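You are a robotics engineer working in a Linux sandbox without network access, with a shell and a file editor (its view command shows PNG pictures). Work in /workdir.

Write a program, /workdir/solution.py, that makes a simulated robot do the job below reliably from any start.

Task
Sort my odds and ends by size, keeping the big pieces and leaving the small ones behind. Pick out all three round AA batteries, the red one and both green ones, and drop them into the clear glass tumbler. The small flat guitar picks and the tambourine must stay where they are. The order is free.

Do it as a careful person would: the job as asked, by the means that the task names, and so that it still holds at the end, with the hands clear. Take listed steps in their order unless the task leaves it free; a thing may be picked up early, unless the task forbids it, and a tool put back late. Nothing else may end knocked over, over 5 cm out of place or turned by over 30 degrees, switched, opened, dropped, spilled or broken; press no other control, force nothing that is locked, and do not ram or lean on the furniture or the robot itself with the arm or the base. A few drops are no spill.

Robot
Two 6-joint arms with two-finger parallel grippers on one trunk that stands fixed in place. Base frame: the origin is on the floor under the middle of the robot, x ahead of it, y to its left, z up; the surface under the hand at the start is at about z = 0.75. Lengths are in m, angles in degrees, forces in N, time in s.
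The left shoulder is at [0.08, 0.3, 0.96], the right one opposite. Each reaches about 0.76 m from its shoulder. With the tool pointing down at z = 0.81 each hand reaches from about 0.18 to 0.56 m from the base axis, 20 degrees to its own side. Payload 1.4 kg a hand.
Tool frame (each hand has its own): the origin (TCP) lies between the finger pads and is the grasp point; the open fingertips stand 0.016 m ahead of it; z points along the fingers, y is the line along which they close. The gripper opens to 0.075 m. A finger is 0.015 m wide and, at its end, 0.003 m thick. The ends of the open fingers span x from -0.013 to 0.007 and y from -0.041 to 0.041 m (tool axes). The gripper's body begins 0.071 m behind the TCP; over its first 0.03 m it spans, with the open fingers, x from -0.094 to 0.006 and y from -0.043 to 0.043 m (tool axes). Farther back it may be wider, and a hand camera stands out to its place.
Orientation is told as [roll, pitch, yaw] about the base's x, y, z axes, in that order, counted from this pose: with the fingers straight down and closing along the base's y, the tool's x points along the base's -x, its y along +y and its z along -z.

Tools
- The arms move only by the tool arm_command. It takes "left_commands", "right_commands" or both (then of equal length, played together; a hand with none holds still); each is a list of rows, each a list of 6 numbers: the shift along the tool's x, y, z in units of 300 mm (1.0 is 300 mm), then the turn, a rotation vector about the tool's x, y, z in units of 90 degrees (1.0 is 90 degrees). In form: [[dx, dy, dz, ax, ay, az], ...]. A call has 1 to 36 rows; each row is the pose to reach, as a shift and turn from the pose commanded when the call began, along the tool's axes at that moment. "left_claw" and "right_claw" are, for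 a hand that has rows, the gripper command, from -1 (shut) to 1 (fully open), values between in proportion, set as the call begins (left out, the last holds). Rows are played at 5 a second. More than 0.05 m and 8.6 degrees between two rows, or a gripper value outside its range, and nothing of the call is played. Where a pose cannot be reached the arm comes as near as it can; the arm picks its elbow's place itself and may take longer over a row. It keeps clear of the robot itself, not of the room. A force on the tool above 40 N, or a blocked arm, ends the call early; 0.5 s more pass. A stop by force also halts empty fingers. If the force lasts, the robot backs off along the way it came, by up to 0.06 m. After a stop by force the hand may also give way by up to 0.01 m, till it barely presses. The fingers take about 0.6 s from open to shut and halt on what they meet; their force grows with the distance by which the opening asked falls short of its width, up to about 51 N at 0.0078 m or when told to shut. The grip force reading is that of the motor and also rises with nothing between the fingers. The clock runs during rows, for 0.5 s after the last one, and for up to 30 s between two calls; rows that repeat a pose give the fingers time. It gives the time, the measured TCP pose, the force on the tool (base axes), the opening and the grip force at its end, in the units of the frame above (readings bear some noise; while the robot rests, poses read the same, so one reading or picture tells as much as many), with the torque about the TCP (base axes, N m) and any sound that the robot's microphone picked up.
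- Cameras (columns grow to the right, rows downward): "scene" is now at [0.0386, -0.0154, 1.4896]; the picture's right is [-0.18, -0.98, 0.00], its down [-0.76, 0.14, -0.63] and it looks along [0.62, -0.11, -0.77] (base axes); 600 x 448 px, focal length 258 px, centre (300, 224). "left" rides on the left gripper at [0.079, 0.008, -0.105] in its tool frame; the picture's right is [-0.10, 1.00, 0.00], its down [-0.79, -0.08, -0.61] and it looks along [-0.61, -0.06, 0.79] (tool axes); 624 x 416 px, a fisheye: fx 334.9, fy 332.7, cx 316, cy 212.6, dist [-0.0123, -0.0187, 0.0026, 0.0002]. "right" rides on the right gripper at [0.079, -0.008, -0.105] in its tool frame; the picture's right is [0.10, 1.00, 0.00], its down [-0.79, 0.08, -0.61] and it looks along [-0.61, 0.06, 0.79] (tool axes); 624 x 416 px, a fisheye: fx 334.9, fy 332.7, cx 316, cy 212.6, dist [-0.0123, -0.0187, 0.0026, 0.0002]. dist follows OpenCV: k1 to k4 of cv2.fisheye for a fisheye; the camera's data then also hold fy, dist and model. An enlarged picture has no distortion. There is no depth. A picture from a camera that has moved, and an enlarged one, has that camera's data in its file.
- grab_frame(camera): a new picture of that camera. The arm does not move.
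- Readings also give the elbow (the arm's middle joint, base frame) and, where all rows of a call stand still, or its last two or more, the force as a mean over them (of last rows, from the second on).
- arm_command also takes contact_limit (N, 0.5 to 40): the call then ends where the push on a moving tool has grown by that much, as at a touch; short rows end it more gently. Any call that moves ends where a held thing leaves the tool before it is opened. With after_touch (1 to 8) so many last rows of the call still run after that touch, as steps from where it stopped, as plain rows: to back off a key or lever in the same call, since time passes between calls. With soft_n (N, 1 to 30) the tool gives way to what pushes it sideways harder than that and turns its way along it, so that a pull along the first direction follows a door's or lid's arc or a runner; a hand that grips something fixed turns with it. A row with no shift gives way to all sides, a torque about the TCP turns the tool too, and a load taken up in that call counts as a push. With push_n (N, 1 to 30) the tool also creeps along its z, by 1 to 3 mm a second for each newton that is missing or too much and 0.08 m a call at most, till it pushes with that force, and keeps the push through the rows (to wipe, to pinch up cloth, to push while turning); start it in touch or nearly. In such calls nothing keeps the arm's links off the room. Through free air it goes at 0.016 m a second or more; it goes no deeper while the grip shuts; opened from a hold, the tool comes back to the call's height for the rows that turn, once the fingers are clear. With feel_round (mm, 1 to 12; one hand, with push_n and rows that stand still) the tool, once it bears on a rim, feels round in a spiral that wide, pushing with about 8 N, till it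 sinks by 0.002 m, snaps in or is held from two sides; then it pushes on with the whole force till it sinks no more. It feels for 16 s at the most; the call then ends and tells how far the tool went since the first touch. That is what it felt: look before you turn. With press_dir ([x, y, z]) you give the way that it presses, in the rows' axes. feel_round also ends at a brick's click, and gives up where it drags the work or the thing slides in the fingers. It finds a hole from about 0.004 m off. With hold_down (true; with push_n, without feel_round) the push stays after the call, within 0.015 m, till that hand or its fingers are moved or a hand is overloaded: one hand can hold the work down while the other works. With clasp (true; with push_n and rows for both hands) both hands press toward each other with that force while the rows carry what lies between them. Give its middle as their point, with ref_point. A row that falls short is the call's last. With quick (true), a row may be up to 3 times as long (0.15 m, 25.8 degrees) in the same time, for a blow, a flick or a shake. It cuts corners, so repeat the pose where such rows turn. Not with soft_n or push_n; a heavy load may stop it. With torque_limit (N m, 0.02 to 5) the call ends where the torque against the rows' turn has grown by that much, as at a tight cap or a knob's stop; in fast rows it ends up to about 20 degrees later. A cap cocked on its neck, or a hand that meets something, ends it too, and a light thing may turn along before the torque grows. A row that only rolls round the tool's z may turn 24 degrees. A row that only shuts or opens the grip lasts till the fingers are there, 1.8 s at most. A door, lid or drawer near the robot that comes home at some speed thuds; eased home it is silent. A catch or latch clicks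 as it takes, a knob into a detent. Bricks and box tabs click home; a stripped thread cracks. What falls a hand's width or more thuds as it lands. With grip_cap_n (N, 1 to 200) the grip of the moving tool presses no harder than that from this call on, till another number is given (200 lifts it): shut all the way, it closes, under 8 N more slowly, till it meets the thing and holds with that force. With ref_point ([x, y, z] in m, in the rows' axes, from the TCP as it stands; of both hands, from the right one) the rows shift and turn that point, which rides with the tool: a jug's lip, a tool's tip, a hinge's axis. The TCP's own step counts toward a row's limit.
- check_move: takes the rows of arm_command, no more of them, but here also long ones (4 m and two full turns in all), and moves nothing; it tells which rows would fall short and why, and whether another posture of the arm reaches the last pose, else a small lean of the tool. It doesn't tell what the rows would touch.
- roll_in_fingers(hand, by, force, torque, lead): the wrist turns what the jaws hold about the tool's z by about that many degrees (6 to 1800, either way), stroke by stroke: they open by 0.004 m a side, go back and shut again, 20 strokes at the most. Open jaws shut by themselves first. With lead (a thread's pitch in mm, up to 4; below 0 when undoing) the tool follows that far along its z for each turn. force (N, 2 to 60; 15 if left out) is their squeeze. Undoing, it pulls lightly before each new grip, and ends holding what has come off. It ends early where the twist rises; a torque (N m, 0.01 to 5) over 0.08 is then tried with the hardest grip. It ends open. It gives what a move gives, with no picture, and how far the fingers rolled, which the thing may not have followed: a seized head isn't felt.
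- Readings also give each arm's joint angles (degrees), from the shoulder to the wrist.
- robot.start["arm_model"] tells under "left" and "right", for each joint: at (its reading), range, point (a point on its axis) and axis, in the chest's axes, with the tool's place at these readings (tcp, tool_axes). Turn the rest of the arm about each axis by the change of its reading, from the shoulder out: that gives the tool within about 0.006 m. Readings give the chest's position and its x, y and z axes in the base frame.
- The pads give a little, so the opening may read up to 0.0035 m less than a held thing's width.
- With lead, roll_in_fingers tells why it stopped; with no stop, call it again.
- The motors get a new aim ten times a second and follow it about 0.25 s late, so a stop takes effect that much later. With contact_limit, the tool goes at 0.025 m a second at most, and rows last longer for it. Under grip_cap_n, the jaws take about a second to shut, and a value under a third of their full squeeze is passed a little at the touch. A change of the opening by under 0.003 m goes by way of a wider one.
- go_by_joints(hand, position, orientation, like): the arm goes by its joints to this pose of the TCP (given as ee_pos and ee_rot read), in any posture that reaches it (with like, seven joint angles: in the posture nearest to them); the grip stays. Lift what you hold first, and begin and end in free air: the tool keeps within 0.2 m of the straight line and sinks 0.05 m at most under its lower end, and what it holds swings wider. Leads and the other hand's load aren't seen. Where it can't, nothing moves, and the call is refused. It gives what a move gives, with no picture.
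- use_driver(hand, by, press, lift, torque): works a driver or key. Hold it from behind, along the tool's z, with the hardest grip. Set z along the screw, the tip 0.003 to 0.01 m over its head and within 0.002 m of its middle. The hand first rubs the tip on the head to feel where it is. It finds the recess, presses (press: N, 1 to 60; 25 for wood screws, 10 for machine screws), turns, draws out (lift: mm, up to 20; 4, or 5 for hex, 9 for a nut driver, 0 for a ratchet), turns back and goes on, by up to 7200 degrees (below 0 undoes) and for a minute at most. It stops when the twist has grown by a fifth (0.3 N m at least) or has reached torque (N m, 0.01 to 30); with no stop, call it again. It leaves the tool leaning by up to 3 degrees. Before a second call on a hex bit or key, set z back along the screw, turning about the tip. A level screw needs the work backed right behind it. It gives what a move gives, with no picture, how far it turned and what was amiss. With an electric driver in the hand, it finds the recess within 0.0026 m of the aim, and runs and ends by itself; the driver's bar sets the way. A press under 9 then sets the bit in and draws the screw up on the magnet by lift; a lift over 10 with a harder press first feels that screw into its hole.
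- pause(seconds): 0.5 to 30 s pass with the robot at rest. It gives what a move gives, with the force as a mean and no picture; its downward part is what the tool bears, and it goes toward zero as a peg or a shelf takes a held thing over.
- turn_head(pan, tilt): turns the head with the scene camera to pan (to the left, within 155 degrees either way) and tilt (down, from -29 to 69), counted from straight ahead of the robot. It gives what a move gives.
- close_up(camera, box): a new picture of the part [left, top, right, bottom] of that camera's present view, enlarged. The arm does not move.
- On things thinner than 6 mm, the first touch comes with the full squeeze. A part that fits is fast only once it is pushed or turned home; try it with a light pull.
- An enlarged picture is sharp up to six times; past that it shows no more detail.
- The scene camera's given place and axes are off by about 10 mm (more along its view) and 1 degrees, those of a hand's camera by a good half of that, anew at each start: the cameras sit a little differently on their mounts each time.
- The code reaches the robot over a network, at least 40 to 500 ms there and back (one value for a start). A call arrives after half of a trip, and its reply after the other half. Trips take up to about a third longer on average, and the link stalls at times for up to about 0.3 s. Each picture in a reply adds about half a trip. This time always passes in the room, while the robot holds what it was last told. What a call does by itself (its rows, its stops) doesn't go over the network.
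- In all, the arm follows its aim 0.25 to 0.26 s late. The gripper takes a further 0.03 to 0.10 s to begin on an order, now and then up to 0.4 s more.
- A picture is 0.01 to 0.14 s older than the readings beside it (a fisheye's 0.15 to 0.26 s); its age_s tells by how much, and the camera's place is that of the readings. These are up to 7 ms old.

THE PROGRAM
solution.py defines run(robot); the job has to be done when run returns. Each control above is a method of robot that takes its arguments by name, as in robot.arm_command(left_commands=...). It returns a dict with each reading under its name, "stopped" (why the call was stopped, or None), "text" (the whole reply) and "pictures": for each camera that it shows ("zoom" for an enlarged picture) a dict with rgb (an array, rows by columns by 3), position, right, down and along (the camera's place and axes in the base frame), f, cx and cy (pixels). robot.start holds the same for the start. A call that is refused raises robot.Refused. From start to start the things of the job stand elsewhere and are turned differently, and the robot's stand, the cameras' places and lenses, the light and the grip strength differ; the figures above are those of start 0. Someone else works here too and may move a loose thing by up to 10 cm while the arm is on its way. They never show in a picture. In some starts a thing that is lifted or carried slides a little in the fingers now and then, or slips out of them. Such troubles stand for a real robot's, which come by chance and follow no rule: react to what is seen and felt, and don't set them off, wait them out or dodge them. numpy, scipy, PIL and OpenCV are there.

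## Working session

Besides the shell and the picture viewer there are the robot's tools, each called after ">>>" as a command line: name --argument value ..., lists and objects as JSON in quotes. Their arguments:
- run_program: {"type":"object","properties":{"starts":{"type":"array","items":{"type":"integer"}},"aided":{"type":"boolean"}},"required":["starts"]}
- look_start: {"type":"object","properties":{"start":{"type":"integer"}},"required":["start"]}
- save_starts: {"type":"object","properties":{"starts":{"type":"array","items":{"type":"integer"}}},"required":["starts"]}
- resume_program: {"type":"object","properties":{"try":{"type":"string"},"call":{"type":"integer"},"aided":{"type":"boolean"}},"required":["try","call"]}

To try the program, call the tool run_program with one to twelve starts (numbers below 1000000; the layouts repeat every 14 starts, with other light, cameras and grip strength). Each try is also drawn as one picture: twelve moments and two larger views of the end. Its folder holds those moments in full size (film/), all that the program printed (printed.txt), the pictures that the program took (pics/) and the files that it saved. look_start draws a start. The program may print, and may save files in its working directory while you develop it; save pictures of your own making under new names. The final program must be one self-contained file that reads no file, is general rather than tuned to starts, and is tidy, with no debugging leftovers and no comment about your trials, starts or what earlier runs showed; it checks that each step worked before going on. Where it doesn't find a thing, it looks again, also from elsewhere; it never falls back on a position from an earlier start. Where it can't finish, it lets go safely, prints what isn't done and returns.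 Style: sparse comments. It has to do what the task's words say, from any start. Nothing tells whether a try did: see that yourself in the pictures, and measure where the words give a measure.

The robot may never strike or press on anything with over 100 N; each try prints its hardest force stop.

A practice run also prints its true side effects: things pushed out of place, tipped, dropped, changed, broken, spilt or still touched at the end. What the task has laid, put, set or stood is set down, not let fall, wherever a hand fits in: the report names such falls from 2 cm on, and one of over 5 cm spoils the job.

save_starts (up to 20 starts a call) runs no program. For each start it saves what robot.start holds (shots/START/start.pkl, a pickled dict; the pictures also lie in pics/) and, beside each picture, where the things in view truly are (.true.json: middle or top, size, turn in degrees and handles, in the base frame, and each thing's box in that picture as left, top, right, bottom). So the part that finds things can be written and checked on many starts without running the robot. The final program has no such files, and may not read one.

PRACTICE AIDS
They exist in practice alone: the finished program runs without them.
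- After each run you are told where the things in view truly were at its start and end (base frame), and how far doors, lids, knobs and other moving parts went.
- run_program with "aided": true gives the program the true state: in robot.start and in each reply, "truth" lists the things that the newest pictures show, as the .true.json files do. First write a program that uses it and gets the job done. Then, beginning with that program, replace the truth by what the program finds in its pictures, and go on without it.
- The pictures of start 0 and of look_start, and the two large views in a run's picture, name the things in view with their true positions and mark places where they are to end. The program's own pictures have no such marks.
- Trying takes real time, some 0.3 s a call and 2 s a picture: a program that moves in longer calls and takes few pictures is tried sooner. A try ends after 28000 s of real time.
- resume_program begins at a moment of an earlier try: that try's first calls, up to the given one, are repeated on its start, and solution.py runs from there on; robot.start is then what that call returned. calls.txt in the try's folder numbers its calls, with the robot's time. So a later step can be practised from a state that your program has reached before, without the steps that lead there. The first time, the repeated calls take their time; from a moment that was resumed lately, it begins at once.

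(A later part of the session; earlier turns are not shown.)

>>> run_program --starts '[1,3,10,12]' --aided true

```text
start 1: the program ran to its end; ended at 111 s after 72 calls; force stops 0; side effects: none; picture: runs/004_start1/film.png
truly, at the start (base frame, m): aa battery middle [0.465, -0.06, 0.805], turned -90.0 degrees; tumbler middle [0.398, 0.195, 0.796], turned 163.0 degrees; aa battery middle [0.375, -0.06, 0.805], turned -90.0 degrees; aa battery middle [0.39, -0.145, 0.805], turned -90.0 degrees; guitar pick middle [0.474, -0.139, 0.799], turned -90.0 degrees; guitar pick middle [0.419, -0.099, 0.799], turned -90.0 degrees; tambourine middle [0.425, -0.101, 0.774], turned -90.0 degrees
truly, at the end (base frame, m): aa battery middle [0.396, 0.201, 0.775], turned -90.0 degrees; tumbler middle [0.398, 0.195, 0.796], turned 163.0 degrees; aa battery middle [0.384, 0.193, 0.769], turned 98.0 degrees; aa battery middle [0.411, 0.19, 0.769], turned -112.0 degrees; guitar pick middle [0.474, -0.139, 0.799], turned -90.0 degrees; guitar pick middle [0.419, -0.099, 0.799], turned -90.0 degrees; microfibre cloth middle [0.56, -0.466, 0.753], its own corners [[0.395, -0.297, 0.753], [0.393, -0.62, 0.754], [0.716, -0.628, 0.753], [0.718, -0.305, 0.755]], 100% lying open; tambourine middle [0.425, -0.101, 0.774], turned -90.0 degrees
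truly, parts that move: tape stop key slides from 0 (shut) to 4 (open) mm: -0 at the start, -0 to -0 on the way, -0 at the end; tape play key slides from 0 (shut) to 4 (open) mm: -0 at the start, -0 to -0 on the way, -0 at the end; tape rewind key slides from 0 (shut) to 4 (open) mm: -0 at the start, -0 to -0 on the way, -0 at the end; cassette lid turns from 0 (shut) to 105 (open) degrees: -0 at the start, -0 to -0 on the way, -0 at the end
delivered ['green', 'green', 'red']
events []

start 3: the program ran to its end; ended at 101 s after 81 calls; force stops 0; side effects: none; picture: runs/004_start3/film.png
truly, at the start (base frame, m): aa battery middle [0.465, -0.06, 0.805], turned -90.0 degrees; tumbler middle [0.407, 0.094, 0.796], turned -170.0 degrees; aa battery middle [0.375, -0.06, 0.805], turned -90.0 degrees; aa battery middle [0.39, -0.145, 0.805], turned -90.0 degrees; guitar pick middle [0.474, -0.139, 0.799], turned -90.0 degrees; guitar pick middle [0.419, -0.099, 0.799], turned -90.0 degrees; tambourine middle [0.425, -0.101, 0.774], turned -90.0 degrees
truly, at the end (base frame, m): aa battery middle [0.409, 0.097, 0.773], turned -133.0 degrees; tumbler middle [0.407, 0.094, 0.796], turned -169.0 degrees; aa battery middle [0.396, 0.103, 0.769], turned -129.0 degrees; aa battery middle [0.416, 0.084, 0.769], turned -140.0 degrees; guitar pick middle [0.473, -0.139, 0.799], turned -90.0 degrees; guitar pick middle [0.418, -0.099, 0.799], turned -90.0 degrees; microfibre cloth middle [0.56, -0.466, 0.753], its own corners [[0.395, -0.297, 0.753], [0.393, -0.62, 0.754], [0.716, -0.628, 0.753], [0.718, -0.305, 0.755]], 100% lying open; tambourine middle [0.424, -0.101, 0.774], turned -90.0 degrees
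truly, parts that move: tape stop key slides from 0 (shut) to 4 (open) mm: -0 at the start, -0 to -0 on the way, -0 at the end; tape play key slides from 0 (shut) to 4 (open) mm: -0 at the start, -0 to -0 on the way, -0 at the end; tape rewind key slides from 0 (shut) to 4 (open) mm: -0 at the start, -0 to -0 on the way, -0 at the end; cassette lid turns from 0 (shut) to 105 (open) degrees: -0 at the start, -0 to -0 on the way, -0 at the end
delivered ['green', 'green', 'red']
events []

start 10: the program ran to its end; ended at 200 s after 122 calls; force stops 0; side effects: none; picture: runs/004_start10/film.png
truly, at the start (base frame, m): aa battery middle [0.465, -0.01, 0.805], turned -90.0 degrees; tumbler middle [0.454, 0.112, 0.796], turned -173.0 degrees; aa battery middle [0.375, -0.01, 0.805], turned -90.0 degrees; aa battery middle [0.39, -0.095, 0.805], turned -90.0 degrees; guitar pick middle [0.474, -0.089, 0.799], turned -90.0 degrees; guitar pick middle [0.419, -0.049, 0.799], turned -90.0 degrees; microfibre cloth middle [0.561, -0.416, 0.753], its own corners [[0.395, -0.246, 0.753], [0.393, -0.57, 0.754], [0.716, -0.578, 0.753], [0.718, -0.255, 0.755]], 100% lying open; tambourine middle [0.425, -0.05, 0.774], turned -90.0 degrees; headphone lead middle [0.665, 0.417, 0.76]; song book middle [0.665, -0.135, 0.757], turned -95.0 degrees; headphones middle [0.78, 0.22, 0.783], turned -90.0 degrees; microphone lead middle [0.772, 0.492, 0.762]
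truly, at the end (base frame, m): aa battery middle [0.465, 0.112, 0.779], turned 70.0 degrees; tumbler middle [0.454, 0.112, 0.796], turned -173.0 degrees; aa battery middle [0.443, 0.123, 0.775], turned -135.0 degrees; aa battery middle [0.454, 0.098, 0.769], turned 179.0 degrees; guitar pick middle [0.473, -0.089, 0.799], turned -90.0 degrees; guitar pick middle [0.418, -0.049, 0.799], turned -90.0 degrees; song book middle [0.665, -0.135, 0.757], turned -95.0 degrees; tambourine middle [0.425, -0.05, 0.774], turned -90.0 degrees; tape stop key middle [0.811, -0.005, 0.809], slid to -0.0 (shut 0.0, open 0.004); tape play key middle [0.811, 0.035, 0.809], slid to -0.0 (shut 0.0, open 0.004); tape rewind key middle [0.811, 0.075, 0.809], slid to -0.0 (shut 0.0, open 0.004); cassette middle [0.828, -0.145, 0.755], turned -86.0 degrees; cassette lid middle [0.893, 0.035, 0.806], turned to -0.0 degrees (shut 0.0, open 105.0); right speaker power switch middle [0.853, -0.258, 1.024], slid to 0.006 (shut 0.0, open 0.006); headphones middle [0.78, 0.22, 0.783], turned -90.0 degrees; cassette player middle [0.91, 0.035, 0.778], turned -90.0 degrees
truly, parts that move: tape stop key slides from 0 (shut) to 4 (open) mm: -0 at the start, -0 to -0 on the way, -0 at the end; tape play key slides from 0 (shut) to 4 (open) mm: -0 at the start, -0 to -0 on the way, -0 at the end; tape rewind key slides from 0 (shut) to 4 (open) mm: -0 at the start, -0 to -0 on the way, -0 at the end; cassette lid turns from 0 (shut) to 105 (open) degrees: -0 at the start, -0 to -0 on the way, -0 at the end; right speaker power switch slides from 0 (shut) to 6 (open) mm: 6 at the start, 6 to 6 on the way, 6 at the end
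delivered ['green', 'green', 'red']
events []

start 12: the program ran to its end; ended at 99 s after 73 calls; force stops 0; side effects: none; picture: runs/004_start12/film.png
truly, at the start (base frame, m): aa battery middle [0.515, -0.06, 0.805], turned -90.0 degrees; tumbler middle [0.452, 0.152, 0.796], turned 64.0 degrees; aa battery middle [0.425, -0.06, 0.805], turned -90.0 degrees; aa battery middle [0.44, -0.145, 0.805], turned -90.0 degrees; guitar pick middle [0.524, -0.139, 0.799], turned -90.0 degrees; guitar pick middle [0.469, -0.099, 0.799], turned -90.0 degrees; tambourine middle [0.475, -0.1, 0.774], turned -90.0 degrees
truly, at the end (base frame, m): aa battery middle [0.455, 0.169, 0.78], turned -8.0 degrees; tumbler middle [0.452, 0.152, 0.796], turned 64.0 degrees; aa battery middle [0.457, 0.157, 0.769], turned -136.0 degrees; aa battery middle [0.434, 0.157, 0.787], turned -108.0 degrees; guitar pick middle [0.524, -0.139, 0.799], turned -90.0 degrees; guitar pick middle [0.469, -0.099, 0.799], turned -90.0 degrees; microfibre cloth middle [0.611, -0.466, 0.753], its own corners [[0.445, -0.296, 0.753], [0.443, -0.62, 0.754], [0.766, -0.628, 0.753], [0.768, -0.305, 0.755]], 100% lying open
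truly, parts that move: tape stop key slides from 0 (shut) to 4 (open) mm: -0 at the start, -0 to -0 on the way, -0 at the end; tape play key slides from 0 (shut) to 4 (open) mm: -0 at the start, -0 to -0 on the way, -0 at the end; tape rewind key slides from 0 (shut) to 4 (open) mm: -0 at the start, -0 to -0 on the way, -0 at the end; cassette lid turns from 0 (shut) to 105 (open) degrees: -0 at the start, -0 to -0 on the way, -0 at the end
delivered ['green', 'green', 'red']
events []
```

```bash
cd /workdir; ls; ls runs; wc -l dev/p*.py dev/harness.py; cat dev/build.sh; cat dev/p1_head.py dev/p2_see.py
```

```text
dev
pics
runs
shots
solution.py
start0
002_start0
003_start0
003_start1
003_start2
003_start7
004_start1
004_start10
004_start12
004_start3
   73 dev/p1_head.py
  339 dev/p2_see.py
  151 dev/p3_arm.py
  133 dev/p4_plan.py
  173 dev/p5_job.py
   64 dev/harness.py
  933 total
cd /workdir; cat dev/p1_head.py dev/p2_see.py dev/p3_arm.py dev/p4_plan.py dev/p5_job.py > dev/sol.py
if [ "$1" = clean ]; then cp dev/sol.py solution.py; else cat dev/sol.py $1 dev/harness.py > solution.py; fi
"""Picks the AA batteries off the tambourine and drops them into the glass tumbler.

The scene camera gives the rough layout. Every grasp and every release is steered by the
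hand's own camera, which is first calibrated against the fingertips that it sees.
"""
import itertools
from dataclasses import dataclass, field, replace

import cv2
import numpy as np
from scipy.ndimage import binary_fill_holes
from scipy.optimize import least_squares
from scipy.spatial.transform import Rotation

TABLE_Z = 0.75
SKIN_Z, SKIN_R, JINGLE_R = TABLE_Z + 0.048, 0.095, 0.112
RIM_Z, RIM_R, GLASS_R, BORE_R = TABLE_Z + 0.092, 0.0385, 0.040, 0.035
GLASS_FLOOR_Z = TABLE_Z + 0.012
CELL_R, CELL_LENGTH, SLEEVE_LENGTH = 0.0071, 0.050, 0.038
PICK_R = 0.016
WANTED = ("red", "green", "green")

FULL_OPENING, RELEASE_OPENING = 0.075, 0.020
TRAVEL_Z = RIM_Z + 0.06
HAND_BOX = [130, 0, 480, 350]
RELAY_COST, MAX_COST = 5.0, 14.0

# Tool frame: a fingertip's near corner, the part of the pads that holds, the hand camera.
TIP = np.array([0.006, 0.0, 0.016])
PAD = np.array([-0.002, 0.0, 0.009])
CAMERA = np.array([0.079, 0.0, -0.105])
# A finger's outline in the hand camera: tool x, distance out from its pad, tool z.
FINGER_OUTLINE = np.array([[6, 14.6, -26.5], [6, 8.6, -12], [6, 2.6, 16], [6, 0, 16],
                           [-5, 0, 15.5], [-21, 0, -5.5]]) / 1000
UP = np.array([0.0, 0.0, 1.0])
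TOOL_DOWN = np.diag([-1.0, 1.0, -1.0])


def unit(v):
    return v / np.linalg.norm(v, axis=-1, keepdims=True)


def heading(yaw):
    a = np.radians(yaw)
    return np.stack([np.cos(a), np.sin(a), np.zeros_like(a)], axis=-1)


def yaw_of(v):
    return float(np.degrees(np.arctan2(v[1], v[0])))


def wrap(angle, period=360.0):
    return (angle + period / 2) % period - period / 2


def span(a, b):
    """Distance as seen from above."""
    return np.linalg.norm(np.asarray(a)[..., :2] - np.asarray(b)[..., :2], axis=-1)


def at_height(p, z):
    return np.array([p[0], p[1], z])


def grid(*axes):
    return np.stack(np.meshgrid(*axes, indexing="ij"), axis=-1)


def tool_axes(yaw, tilt, roll=0.0):
    """Fingers down, then tipped by `tilt` towards the heading `yaw`."""
    return Rotation.from_euler("xyz", [roll, -tilt, yaw], degrees=True).as_matrix() @ TOOL_DOWN


# ---------------------------------------------------------------- seeing

class View:
    """An undistorted picture with its camera."""

    def __init__(self, picture, shift=0.0):
        self.rgb = np.asarray(picture["rgb"], np.float32)
        self.eye = np.asarray(picture["position"], float) + shift
        self.axes = np.array([picture[k] for k in ("right", "down", "along")], float)
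        self.f = float(picture["f"])
        self.centre = np.array([picture["cx"], picture["cy"]], float)

    def project(self, points):
        q = (points - self.eye) @ self.axes.T
        return q[..., :2] / np.maximum(q[..., 2:], 1e-3) * self.f + self.centre

    def shows(self, points):
        pixels = self.project(points)
        return ((pixels > 0) & (pixels < self.rgb.shape[1::-1])).all(-1)

    def rays(self, pixels):
        q = (np.asarray(pixels, float) - self.centre) / self.f
        return q @ self.axes[:2] + self.axes[2]

    def on_plane(self, pixels, z):
        rays = self.rays(pixels)
        return self.eye + rays * (z - self.eye[2]) / np.minimum(rays[..., 2:], -1e-3)

    def scale(self, point):
        """Pixels per metre at a point."""
        return self.f / max((point - self.eye) @ self.axes[2], 0.05)


def blur(image, sigma):
    return cv2.GaussianBlur(image, (0, 0), sigma)


def disc(radius):
    return cv2.getStructuringElement(cv2.MORPH_ELLIPSE, (2 * max(1, round(radius)) + 1,) * 2)


def shifted(image, by):
    move = np.array([[1.0, 0.0, -by[0]], [0.0, 1.0, -by[1]]])
    return cv2.warpAffine(image, move, image.shape[1::-1], borderMode=cv2.BORDER_REPLICATE)


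def sample(image, pixels, *layer):
    u = np.clip(np.rint(pixels[..., 0]), 0, image.shape[1] - 1).astype(int)
    v = np.clip(np.rint(pixels[..., 1]), 0, image.shape[0] - 1).astype(int)
    return image[(v, u) + layer]


def find_camera_shift(view, tcp, axes, opening):
    """How far a hand camera sits from its given place (tool axes), told by the fingers."""
    logs = np.log(blur(view.rgb, 1.2) + 8)
    warmth = 1.7 * logs[..., 0] - logs[..., 2]
    slope = np.dstack(np.gradient(warmth)[::-1])
    outlines, normals = [], []
    for side in (-1, 1):
        corners = (FINGER_OUTLINE + [0, opening / 2, 0]) * [1, side, 1]
        for a, b in zip(corners, corners[1:]):
            count = max(3, round(np.linalg.norm(b - a) / 0.002))
            du, dv = unit(np.diff(view.project(tcp + np.array([a, b]) @ axes.T), axis=0)[0])
            outlines.append(np.linspace(a, b, count + 2)[1:-1])
            normals.append(np.tile([-side * dv, side * du], (count, 1)))
    outline, normals = np.vstack(outlines), np.vstack(normals)
    best = np.zeros(3)
    for reach, count in ((0.021, 43), (0.002, 17)):
        across, depth = np.linspace(-reach, reach, count), np.linspace(-1.5, 1.5, 21) * reach
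        tries = best + grid(across, across, depth).reshape(-1, 3) @ view.axes @ axes
        pixels = view.project(tcp + (outline - tries[:, None]) @ axes.T)
        edge = (sample(slope, pixels) * normals).sum(-1)
        k = np.tanh(edge / 0.25).mean(1).argmax()
        best = tries[k]
    return best if np.mean(edge[k] > 0.06) > 0.7 else None


def find_tambourine(view):
    """The pale round skin, as (contrast along its edge, middle)."""
    cell = 0.002
    points = grid(np.arange(0.05, 0.85, cell), np.arange(-0.6, 0.6, cell), [SKIN_Z])[:, :, 0]
    blue = np.log(sample(blur(view.rgb[..., 2], 1.0), view.project(points)) + 10)
    r = np.linalg.norm(grid(*[np.arange(-55, 56) * cell] * 2), axis=-1) - SKIN_R
    inner, outer = (r < 0) & (r > -0.012), (r >= 0) & (r < 0.012)
    contrast = cv2.filter2D(blue, -1, inner / inner.sum() - outer / outer.sum())
    return float(contrast.max()), points.reshape(-1, 3)[contrast.argmax()]


@dataclass
class Rim:
    share: float
    centre: np.ndarray
    lean: np.ndarray


class RimFinder:
    """Finds the thin dark ring of the tumbler's rim."""

    def __init__(self, view, near):
        self.view = view
        self.mm = view.scale(near) / 1000
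        grey = np.log(blur(view.rgb.sum(-1), max(0.6, 0.3 * self.mm)) + 15)
        layers = []
        for step in heading(np.arange(8) * 22.5)[:, :2] * max(2.5, 2.8 * self.mm):
            layers.append(np.minimum(shifted(grey, step), shifted(grey, -step)) - grey)
        self.ridges = np.maximum(np.dstack(layers), 0)
        self.ridges[[0, -1]] = self.ridges[:, [0, -1]] = 0

    def votes(self, slack_mm):
        votes = cv2.dilate(np.clip((self.ridges - 0.06) / 0.14, 0, 1), disc(slack_mm * self.mm))
        votes[[0, -1]] = votes[:, [0, -1]] = 0
        return votes

    def ring(self, centre, lean, count):
        circle = Rotation.from_rotvec([*lean, 0]).apply(heading(np.arange(count) * 360 / count))
        pixels = self.view.project(centre[..., None, :] + RIM_R * circle)
        along = np.roll(pixels, -1, axis=-2) - np.roll(pixels, 1, axis=-2)
        angle = np.arctan2(along[..., 0], -along[..., 1])
        return pixels, angle, np.rint(angle / (np.pi / 8)).astype(int) % 8

    def share(self, votes, centre, lean, count):
        """How much of a ring is seen; nothing if edge-on, where any cable would fit."""
        pixels, _, layer = self.ring(centre, lean, count)
        normal = Rotation.from_rotvec([*lean, 0]).apply(UP)
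        open_enough = unit(self.view.eye - centre) @ normal > 0.17
        return sample(votes, pixels, layer).mean(-1) * open_enough

    def refine(self, pose, lean_range):
        for reach in (4.0, 3.0, 2.0):
            pixels, angle, layer = self.ring(pose[:3], pose[3:], 72)
            normals = heading(np.degrees(angle))[:, :2]
            steps = np.linspace(-reach, reach, 25)[:, None, None] * self.mm
            profile = sample(self.ridges, pixels + steps * normals, layer)
            mass = np.maximum(profile - 0.6 * profile.max(0), 1e-6)[..., None]
            marks = pixels + (steps * mass).sum(0) / mass.sum(0) * normals
            weight = np.clip((profile.max(0) - 0.05) / 0.2, 0, 1)

            def misfit(p, start=pose):
                off = ((self.ring(p[:3], p[3:], 72)[0] - marks) * normals).sum(-1)
                return np.r_[weight * off / self.mm, 0.3 * p[3:] / lean_range, 20 * (p - start)[:3]]

            pose = least_squares(misfit, pose, loss="soft_l1", f_scale=0.5, max_nfev=10,
                                 x_scale=[1, 1, 1, 25, 25]).x
        return pose[:3], pose[3:]

    def search(self, centres, leans, lean_range):
        """The best ring near any of the centres, or None."""
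        coarse, fine = self.votes(1.8), self.votes(0.6)
        seeds, rims = [], []
        for lean in leans:
            score = self.share(coarse, centres, lean, 24)
            for _ in range(4):
                k = score.argmax()
                seeds.append((score[k], np.r_[centres[k], lean]))
                score[np.linalg.norm(centres - centres[k], axis=1) < 0.008] = 0
        for _, seed in sorted(seeds, key=lambda entry: -entry[0])[:5]:
            centre, lean = self.refine(seed, lean_range)
            if span(centre, seed) < 0.04:
                rims.append(Rim(float(self.share(fine, centre, lean, 72)), centre, lean))
        return max((r for r in rims if r.share > 0.58), key=lambda r: r.share, default=None)


def find_glass(view):
    """The tumbler's rim anywhere on the table, or None."""
    centres = grid(np.arange(0.18, 0.66, 0.003), np.arange(-0.45, 0.52, 0.003), [RIM_Z])
    centres = centres[view.shows(centres)]
    if not len(centres):
        return None
    rim = RimFinder(view, centres.mean(0)).search(centres, [np.zeros(2)], 0.03)
    return rim and replace(rim, centre=view.on_plane(view.project(rim.centre), RIM_Z))


def find_rim_near(view, guess, reach):
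    """The rim from close by, where its size tells the distance; or None."""
    across = np.arange(-reach, reach + 0.001, 0.003)
    heights = np.linspace(-1, 1, 9) * min(reach, 0.028)
    sideways = unit(np.cross(guess - view.eye, UP))[:2]
    return RimFinder(view, guess).search(guess + grid(across, across, heights).reshape(-1, 3),
                                         np.outer(np.radians([-8, -4, 0, 4, 8]), sideways), 0.1)


@dataclass
class Battery:
    colour: str
    centre: np.ndarray
    yaw: float

    def axis(self, count=7):
        reach = CELL_LENGTH / 2 - CELL_R / 2
        return self.centre + np.linspace(-reach, reach, count)[:, None] * heading(self.yaw)


def sleeve_masks(view):
    r, g, b = np.moveaxis(blur(view.rgb, 0.7) + 3, -1, 0)
    return {"red": (r > 1.75 * g) & (r > 1.6 * b) & (g - b < 0.19 * (r - b)),
            "green": (g > 1.15 * r + 1) & (g > 1.2 * b + 1)}


def patches(view, mask, z):
    """Each cluster of the mask seen from above, a pixel to the millimetre, with its corner."""
    mm = view.f / (view.eye[2] - z) / 1000
    mask = mask.astype(np.uint8)
    count, labels = cv2.connectedComponents(cv2.dilate(mask, disc(6 * mm)))
    labels *= mask
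    for k in np.flatnonzero(np.bincount(labels.ravel(), minlength=count) > 25 * mm * mm)[1:]:
        own = labels == k
        spots = view.on_plane(np.argwhere(own)[:, ::-1], z)
        low, high = spots.min(0) - 0.02, spots.max(0) + 0.02
        if (high - low).max() < 0.45:
            cells = grid(np.arange(low[0], high[0], 0.001), np.arange(low[1], high[1], 0.001), [z])
            pixels = view.project(cells[:, :, 0]).astype(np.float32)
            yield cv2.remap(own.astype(np.float32), pixels, None, cv2.INTER_LINEAR), cells[:, :, 0]


def facing(view, point, along):
    """From a lying cylinder's axis to the middle of the side that is in view."""
    sight = view.eye - point
    return unit(sight - along * (sight @ along))


def match_sleeve(view, patch, cells):
    """Best place for a sleeve: colour on both sides of the label, and none around."""
    offsets = grid(*[np.arange(-28, 29) * 0.001] * 2, [0.0])[:, :, 0]
    best = (0.0, None, None, None)
    for along in heading(np.arange(0, 180, 7.5)):
        half = CELL_R / max(facing(view, cells.mean((0, 1)), along)[2], 0.55)
        s, t = np.abs(offsets @ along), np.abs(offsets @ np.cross(UP, along))
        inside = (s <= SLEEVE_LENGTH / 2) & (t <= half)
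        around = (s <= SLEEVE_LENGTH / 2 + 0.005) & (t <= half + 0.005) & ~inside
        one, other, spill = (cv2.filter2D(patch, -1, (k / k.sum()).astype(np.float32)) for k in (
            inside & (offsets @ along > 0.009), inside & (offsets @ along < -0.009), around))
        score = np.minimum(one, other) - spill
        if score.max() > best[0]:
            best = (score.max(), cells.reshape(-1, 3)[score.argmax()], along, half)
    return best


def sleeves(view, patch, cells):
    """Middle and direction of each battery sleeve in a patch."""
    solid = binary_fill_holes(cv2.dilate(patch, disc(7)) > 0.5).astype(np.uint8)
    too_broad = cv2.dilate(cv2.erode(solid, disc(32), borderValue=0), disc(36))
    patch = patch * (1 - too_broad)
    while patch.sum() > 180:
        score, middle, along, half = match_sleeve(view, patch, cells)
        if score < 0.42:
            return
        s, t = np.abs((cells - middle) @ along), np.abs((cells - middle) @ np.cross(UP, along))
        own = (s <= SLEEVE_LENGTH / 2 + 0.004) & (t <= half + 0.002)
        hull = cv2.convexHull(np.argwhere(own & (patch > 0.5)).astype(np.int32))
        m = cv2.moments(hull)
        yield (cells[0, 0] + np.array([m["m10"], m["m01"], 0]) / m["m00"] / 1000,
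               heading(np.degrees(np.arctan2(2 * m["mu11"], m["mu20"] - m["mu02"]) / 2)))
        patch = patch * ~(own & (t <= half + 0.0005))


def metal_end(view, middle, along):
    """+1 or -1: past which end of the sleeve the streaks of the bare metal show."""
    front = facing(view, middle, along)
    t = np.linspace(-1.25, 1.25, 21)[:, None]
    section = CELL_R * (t * np.cross(front, along) + np.sqrt(np.maximum(1 - t * t, 0)) * front)
    beyond = (SLEEVE_LENGTH / 2 + np.linspace(0.003, 0.008, 6))[:, None, None] * along
    streaks = []
    for end in (-1, 1):
        patch = sample(view.rgb, view.project(middle + end * beyond + section)).sum(-1)
        streaks.append(np.abs(np.median(np.diff(np.log(patch + 30), axis=1), axis=0)).sum())
    return 1 if streaks[1] > streaks[0] else -1


def find_batteries(view, support_z):
    """All batteries wholly in view, taken to lie on a surface of that height."""
    found = []
    for colour, mask in sleeve_masks(view).items():
        for patch, cells in patches(view, mask, support_z + CELL_R):
            for middle, along in sleeves(view, patch, cells):
                # The side in view lies nearer to the camera than the axis does.
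                sight = view.eye - middle
                slant = (sight @ along) / (sight @ facing(view, middle, along))
                middle = middle + along * slant * CELL_R * np.pi / 4
                off = metal_end(view, middle, along) * (CELL_LENGTH - SLEEVE_LENGTH) / 2
                if view.shows(middle + np.array([[-0.026], [0.026]]) * along).all():
                    found.append(Battery(colour, middle + off * along, yaw_of(along)))
    return found


def find_picks(view):
    """Middles of the small, compact spots of colour on the pale skin."""
    mm = view.f / (view.eye[2] - SKIN_Z) / 1000
    r, g, b = np.moveaxis(blur(view.rgb, 1.0) + 3, -1, 0)
    ground = cv2.morphologyEx(b, cv2.MORPH_CLOSE, np.ones((round(13 * mm) * 2 + 1,) * 2))
    orange = (r > 1.6 * g) & (g - b > 0.22 * (r - b)) & (b < 0.45 * ground)
    picks = []
    for mask in (orange, g > 1.15 * r + 1):
        mask = cv2.morphologyEx(mask.astype(np.uint8), cv2.MORPH_OPEN, disc(2 * mm))
        for contour in cv2.findContours(mask, cv2.RETR_EXTERNAL, cv2.CHAIN_APPROX_NONE)[0]:
            outline = view.on_plane(contour[:, 0], SKIN_Z)
            flat = (outline[:, :2] * 1000).astype(np.float32)
            sides = cv2.minAreaRect(flat)[1]
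            if 18 < min(sides) and max(sides) < 36 and cv2.contourArea(flat) > 280:
                picks.append(outline.mean(0))
    return picks


@dataclass
class Layout:
    tambourine: np.ndarray = None
    glass: np.ndarray = None
    batteries: list = field(default_factory=list)
    picks: list = field(default_factory=list)


def read_layout(views):
    """What the views show together; batteries in the tumbler are left out."""
    layout = Layout()
    contrast, middle = max((find_tambourine(v) for v in views), key=lambda found: found[0])
    if contrast > 0.6:
        layout.tambourine = middle
    rims = [rim for rim in map(find_glass, views) if rim]
    if rims:
        layout.glass = max(rims, key=lambda rim: rim.share).centre

    def within(point, thing, radius):
        return thing is not None and span(point, thing) < radius

    for view in views:
        seen = [b for b in find_batteries(view, SKIN_Z)
                if within(b.centre, layout.tambourine, SKIN_R)]
        for battery in find_batteries(view, TABLE_Z):
            raised = view.on_plane(view.project(battery.centre), SKIN_Z + CELL_R)
            if not (within(raised, layout.tambourine, SKIN_R)
                    or within(battery.centre, layout.glass, BORE_R)):
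                seen.append(battery)
        layout.batteries += [b for b in seen if not any(
            b.colour == old.colour and span(b.centre, old.centre) < 0.03
            for old in layout.batteries)]
        layout.picks += [p for p in find_picks(view) if within(p, layout.tambourine, SKIN_R)
                         and all(span(p, old) > 0.02 for old in layout.picks)]
    return layout
```

```bash
cd /workdir; cat dev/p3_arm.py dev/p4_plan.py
```

```text
# ---------------------------------------------------------------- arms

@dataclass
class Pose:
    position: np.ndarray
    yaw: float
    tilt: float
    roll: float = 0.0

    @property
    def axes(self):
        return tool_axes(self.yaw, self.tilt, self.roll)

    def moved(self, by):
        return replace(self, position=self.position + by)

    def place(self, points):
        return self.position + points @ self.axes.T


class Chain:
    """An arm's kinematics, to tell beforehand what it reaches."""

    def __init__(self, model, chest):
        real = np.linalg.norm(model["axis"], axis=1) > 0.5
        self.at = np.radians(model["at"])[real]
        self.limits = np.radians(np.array(model["range"])[real] + [3, -3]).T
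        self.points = np.array(model["point"])[real] + chest
        self.axes = unit(np.array(model["axis"])[real])
        self.tcp = np.array(model["tcp"]) + chest
        self.tool = Rotation.from_matrix(np.array(model["tool_axes"]).T).as_matrix()

    def bearing(self, point):
        return yaw_of(point - self.points[0])

    def forward(self, joints):
        turn, shift, axes, points = np.eye(3), np.zeros(3), [], []
        for axis, point, angle in zip(self.axes, self.points, joints - self.at):
            axes.append(turn @ axis)
            points.append(turn @ point + shift)
            step = cv2.Rodrigues(axis * angle)[0]
            shift = shift + turn @ (point - step @ point)
            turn = turn @ step
        tcp = turn @ self.tcp + shift
        return tcp, turn @ self.tool, np.hstack([np.cross(axes, tcp - points), axes]).T

    def strain(self, pose):
        """0 for an easy pose, 1 for one at the end of the reach, infinite beyond."""
        bearing, goal = self.bearing(pose.position), pose.axes
        if abs(pose.yaw - bearing) > 110:
            return np.inf
        side = self.axes[0, 2]
        joints = np.radians([side * bearing, 45, 70, 60 - pose.tilt, 90, side * (bearing - pose.yaw)])
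        for _ in range(14):
            tcp, axes, jacobian = self.forward(joints)
            error = np.r_[pose.position - tcp, cv2.Rodrigues(goal @ axes.T)[0].ravel()]
            if np.abs(error).max() < 5e-4:
                elbow = np.degrees(joints[2])
                strain = max(0.0, (58 - elbow) / 30, (elbow - 125) / 25)
                return strain ** 2 if strain <= 1 else np.inf
            step = np.linalg.solve(jacobian.T @ jacobian + 1e-4 * np.eye(6), jacobian.T @ error)
            joints = np.clip(joints + step * min(1, 0.5 / np.abs(step).max()), *self.limits)
        return np.inf


class Arm:
    def __init__(self, robot, side):
        self.robot, self.side = robot, side
        self.reading = robot.start
        self.chain = Chain(robot.start["arm_model"][side], robot.start["chest position"])
        self.rest = Pose(np.array([0.25, 0.45 if side == "left" else -0.45, 1.0]), 0.0, 0.0)
        self.aim = self.pose
        self.camera_shift = None
        self.height_error = 0.0
        self.glass_error = np.zeros(3)

    @property
    def pose(self):
        roll, pitch, yaw = self.reading[f"{self.side}_ee_rot"]
        return Pose(np.array(self.reading[f"{self.side}_ee_pos"], float), yaw, -pitch, roll)

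    @property
    def opening(self):
        return self.reading[f"{self.side}_gripper_width"]

    @property
    def lag(self):
        """How far the soft joints leave the tool from where it was sent."""
        return self.pose.position - self.aim.position

    def move(self, goal, opening=None, stride=0.03, hold=1, **options):
        """Goes in a straight line, easing in and out; False if the robot ended the move early."""
        start, axes = self.aim, self.aim.axes
        angles = np.array([start.yaw, start.tilt, start.roll])
        turn = np.array([goal.yaw, goal.tilt, goal.roll]) - angles
        shift = goal.position - start.position
        count = max(np.linalg.norm(shift) / stride, np.linalg.norm(turn) / 6.0, 1)
        count = min(int(np.ceil(count)), 36 - hold)
        t = np.arange(1, count + 1) / count
        rows = []
        for part in 0.35 * t + 0.65 * t * t * (3 - 2 * t):
            twist = Rotation.from_matrix(axes.T @ tool_axes(*(angles + part * turn)))
            rows.append([*map(float, part * shift @ axes / 0.3),
                         *map(float, twist.as_rotvec(degrees=True) / 90)])
        options[f"{self.side}_commands"] = rows + rows[-1:] * hold
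        if opening is not None:
            options[f"{self.side}_claw"] = float(np.clip(2 * opening / FULL_OPENING - 1, -1, 1))
        self.reading = self.robot.arm_command(**options)
        self.aim = self.pose if self.reading["stopped"] else goal
        return not self.reading["stopped"]

    def set_fingers(self, opening, **options):
        self.move(self.aim, opening, hold=4, **options)

    def lower_to(self, goal, **options):
        """Like move, for a way down: allows for the lag that friction causes."""
        lag = self.lag if self.lag[2] > 0.003 else 0.005 * UP
        return self.move(goal.moved(-np.clip(lag, -0.009, 0.009) * [0.5, 0.5, 1]), **options)

    def touch_down(self, goal):
        """Sinks to about the goal until the fingertips bear lightly; False if they never do."""
        free = np.clip(self.lag[2], 0.003, 0.010)
        self.lower_to(goal.moved(0.003 * UP), stride=0.007, hold=0)
        for _ in range(8):
            if self.lag[2] > free + 0.009:
                return True
            before = self.pose.position[2]
            self.move(self.aim.moved(-0.004 * UP), hold=0)
            if before - self.pose.position[2] < 0.0015 and self.lag[2] > free + 0.002:
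                return True
        return False

    def rise(self, z=TRAVEL_Z):
        if self.aim.position[2] < z - 0.002:
            self.move(replace(self.aim, position=at_height(self.aim.position, z)),
                      stride=0.018, hold=0)

    def park(self):
        if np.linalg.norm(self.aim.position - self.rest.position) > 0.001:
            self.rise()
            self.move(self.rest, stride=0.035, hold=0)

    def look(self, box=HAND_BOX):
        picture = self.robot.close_up(camera=self.side, box=box)["pictures"]["zoom"]
        pose = self.pose
        if self.camera_shift is None and self.opening > 0.06:
            self.camera_shift = find_camera_shift(View(picture), pose.position, pose.axes,
                                                  self.opening)
        return View(picture, 0.0 if self.camera_shift is None else pose.axes @ self.camera_shift)


# ---------------------------------------------------------------- planning

def hand_points(opening):
    """Points on the hull of the fingers, the gripper's body and the camera (tool frame)."""
    points = []
    for depth in (0, 0.005, 0.01, 0.015, 0.02, 0.026, 0.032, 0.04, 0.05, 0.06, 0.072):
        for part, side in itertools.product(np.linspace(0, 1, 5), (-1, 1)):
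            x = 0.007 - part * (0.014 + 1.2 * depth)
            points.append([x, side * (opening / 2 + 0.003 + 0.3 * depth), TIP[2] - depth])
            points.append([x, side * opening / 2, TIP[2] - depth])
    body = grid(np.linspace(-0.094, 0.007, 6), np.linspace(-0.055, 0.055, 6), [-0.06, -0.1])
    camera = grid([0.06, 0.1], [-0.025, 0.025], [-0.09, -0.12])
    return np.vstack([points, body.reshape(-1, 3), camera.reshape(-1, 3)])


def gap_to_cylinder(points, top, radius):
    out, above = span(points, top) - radius, points[:, 2] - top[2]
    outside = np.hypot(np.maximum(out, 0), np.maximum(above, 0))
    return float(np.where(outside > 0, outside, np.maximum(out, above)).min())


def crowding(points, layout, but=None):
    """The cost of bringing these points so close to the things on the table."""
    def cost(gap, wish, weight):
        return weight * max(0.0, 1 - gap / wish) ** 2

    total = cost(gap_to_cylinder(points, layout.glass, GLASS_R), 0.03, 12)
    if layout.tambourine is not None and points[:, 2].min() < SKIN_Z - 0.025:
        total += cost(gap_to_cylinder(points, layout.tambourine, SKIN_R + 0.003), 0.015, 8)
        total += cost(max(gap_to_cylinder(points, layout.tambourine - 0.018 * UP, JINGLE_R), 0),
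                      0.012, 3)
    for other in layout.batteries:
        if other is not but:
            gap = np.linalg.norm(points[:, None] - other.axis(), axis=-1).min() - CELL_R
            total += cost(gap, 0.006, 1)
    return total


@dataclass
class Grip:
    """A way to hold a battery; `pose` has the fingertips on the surface that it lies on."""
    arm: Arm
    pose: Pose
    opening: float
    width: float
    cost: float

    def holds(self):
        return -0.004 < self.arm.opening - self.width < 0.002


def grips(arm, battery, layout):
    """Ways for an arm to take a lying battery: round its waist, or in a tight spot by its ends."""
    bearing = arm.chain.bearing(battery.centre)
    for quarter, tilt in itertools.product(range(4), (-10, 0, 7, 14, 21, 28, 35)):
        yaw = bearing + wrap(battery.yaw + 90 * quarter - bearing)
        axes = tool_axes(yaw, tilt)
        drop = min(axes[2] @ TIP, axes[2] @ FINGER_OUTLINE[4])
        centred = Pose(at_height(battery.centre - axes @ PAD, battery.centre[2] - CELL_R - drop),
                       yaw, tilt)
        strain = arm.chain.strain(centred)
        if np.isfinite(strain):
            strain += arm.chain.strain(hover(centred))
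        if not np.isfinite(strain):
            continue
        if quarter % 2:
            width, choices = CELL_LENGTH, [(0.0, 0.066, 4.0)]
        else:
            width = 2 * CELL_R
            choices = [(ahead, opening, 25 * abs(ahead - 0.006) + 60 * (0.034 - opening))
                       for ahead in (0.006, -0.002, -0.01, 0.012) for opening in (0.034, 0.025)]
        for ahead, opening, cost in choices:
            pose = centred.moved(ahead * heading(yaw))
            cost += strain + (tilt / 30) ** 2
            cost += crowding(pose.place(hand_points(opening)), layout, but=battery)
            cost += 0.8 * (gap_to_picks(pose, opening, layout.picks) < 0.002)
            yield Grip(arm, pose, opening, width, cost)


def gap_to_picks(pose, opening, picks):
    swept = pose.place(grid([-0.006, 0.006], np.linspace(-1, 1, 7) * (opening / 2 + 0.003),
                            [TIP[2]]).reshape(-1, 3))
    return min((span(swept, pick).min() - PICK_R for pick in picks), default=np.inf)


def cheapest(options):
    return min((o for o in options if o.cost < MAX_COST), key=lambda o: o.cost, default=None)


def hover(pose):
    """The pose to look from before going down to this one."""
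    return replace(pose, position=at_height(pose.position - 0.02 * heading(pose.yaw), TRAVEL_Z))


def rim_lookout(rim, yaw, tilt):
    """A pose whose camera sees the whole rim, clear of what the fingers hold."""
    slope = np.radians(77 - tilt)
    camera = rim + 0.19 * (np.sin(slope) * UP - np.cos(slope) * heading(yaw))
    return Pose(camera - tool_axes(yaw, tilt) @ CAMERA, yaw, tilt)


def release_tilt(arm, rim):
    """(cost, tilt) at which an arm best dips its wedge-shaped fingers into the tumbler."""
    yaw = arm.chain.bearing(rim)
    return min((((tilt - 42) / 14) ** 2 + sum(
        arm.chain.strain(Pose(rim + 0.005 * heading(yaw) + rise * UP, yaw, tilt))
        for rise in (0.0, 0.06)), tilt) for tilt in (24, 30, 36, 42, 46, 50, 54))


def release_pose(rim, yaw, tilt, held):
    """The deepest pose at which fingers and battery (`held`, tool frame) clear the glass."""
    axes = tool_axes(yaw, tilt)
    fingers, cell = hand_points(RELEASE_OPENING) @ axes.T, held @ axes.T
    best = None
    for height in np.arange(0.02, -0.03, -0.002):
        inside = np.vstack([fingers[fingers[:, 2] + height < 0.003], cell])
        if best and rim[2] + height + cell[:, 2].min() < GLASS_FLOOR_Z + 4 * CELL_R:
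            break
        shifts = np.arange(-0.02, 0.02, 0.001)[:, None] * heading(yaw)
        extents = span(inside + shifts[:, None], np.zeros(3)).max(1)
        if best and extents.min() > max(BORE_R - 0.009, best[0] + 0.0005):
            break
        best = (best[0] if best else extents.min(), rim + shifts[extents.argmin()] + height * UP)
    return Pose(best[1], yaw, tilt)


def cell_points(battery):
    """The edges of a battery's two ends."""
    along = heading(battery.yaw)
    circle = heading(np.arange(0, 360, 30.0))[:, :2] @ [np.cross(UP, along), UP] * CELL_R
    return np.vstack([battery.centre + end * CELL_LENGTH / 2 * along + circle for end in (-1, 1)])
```

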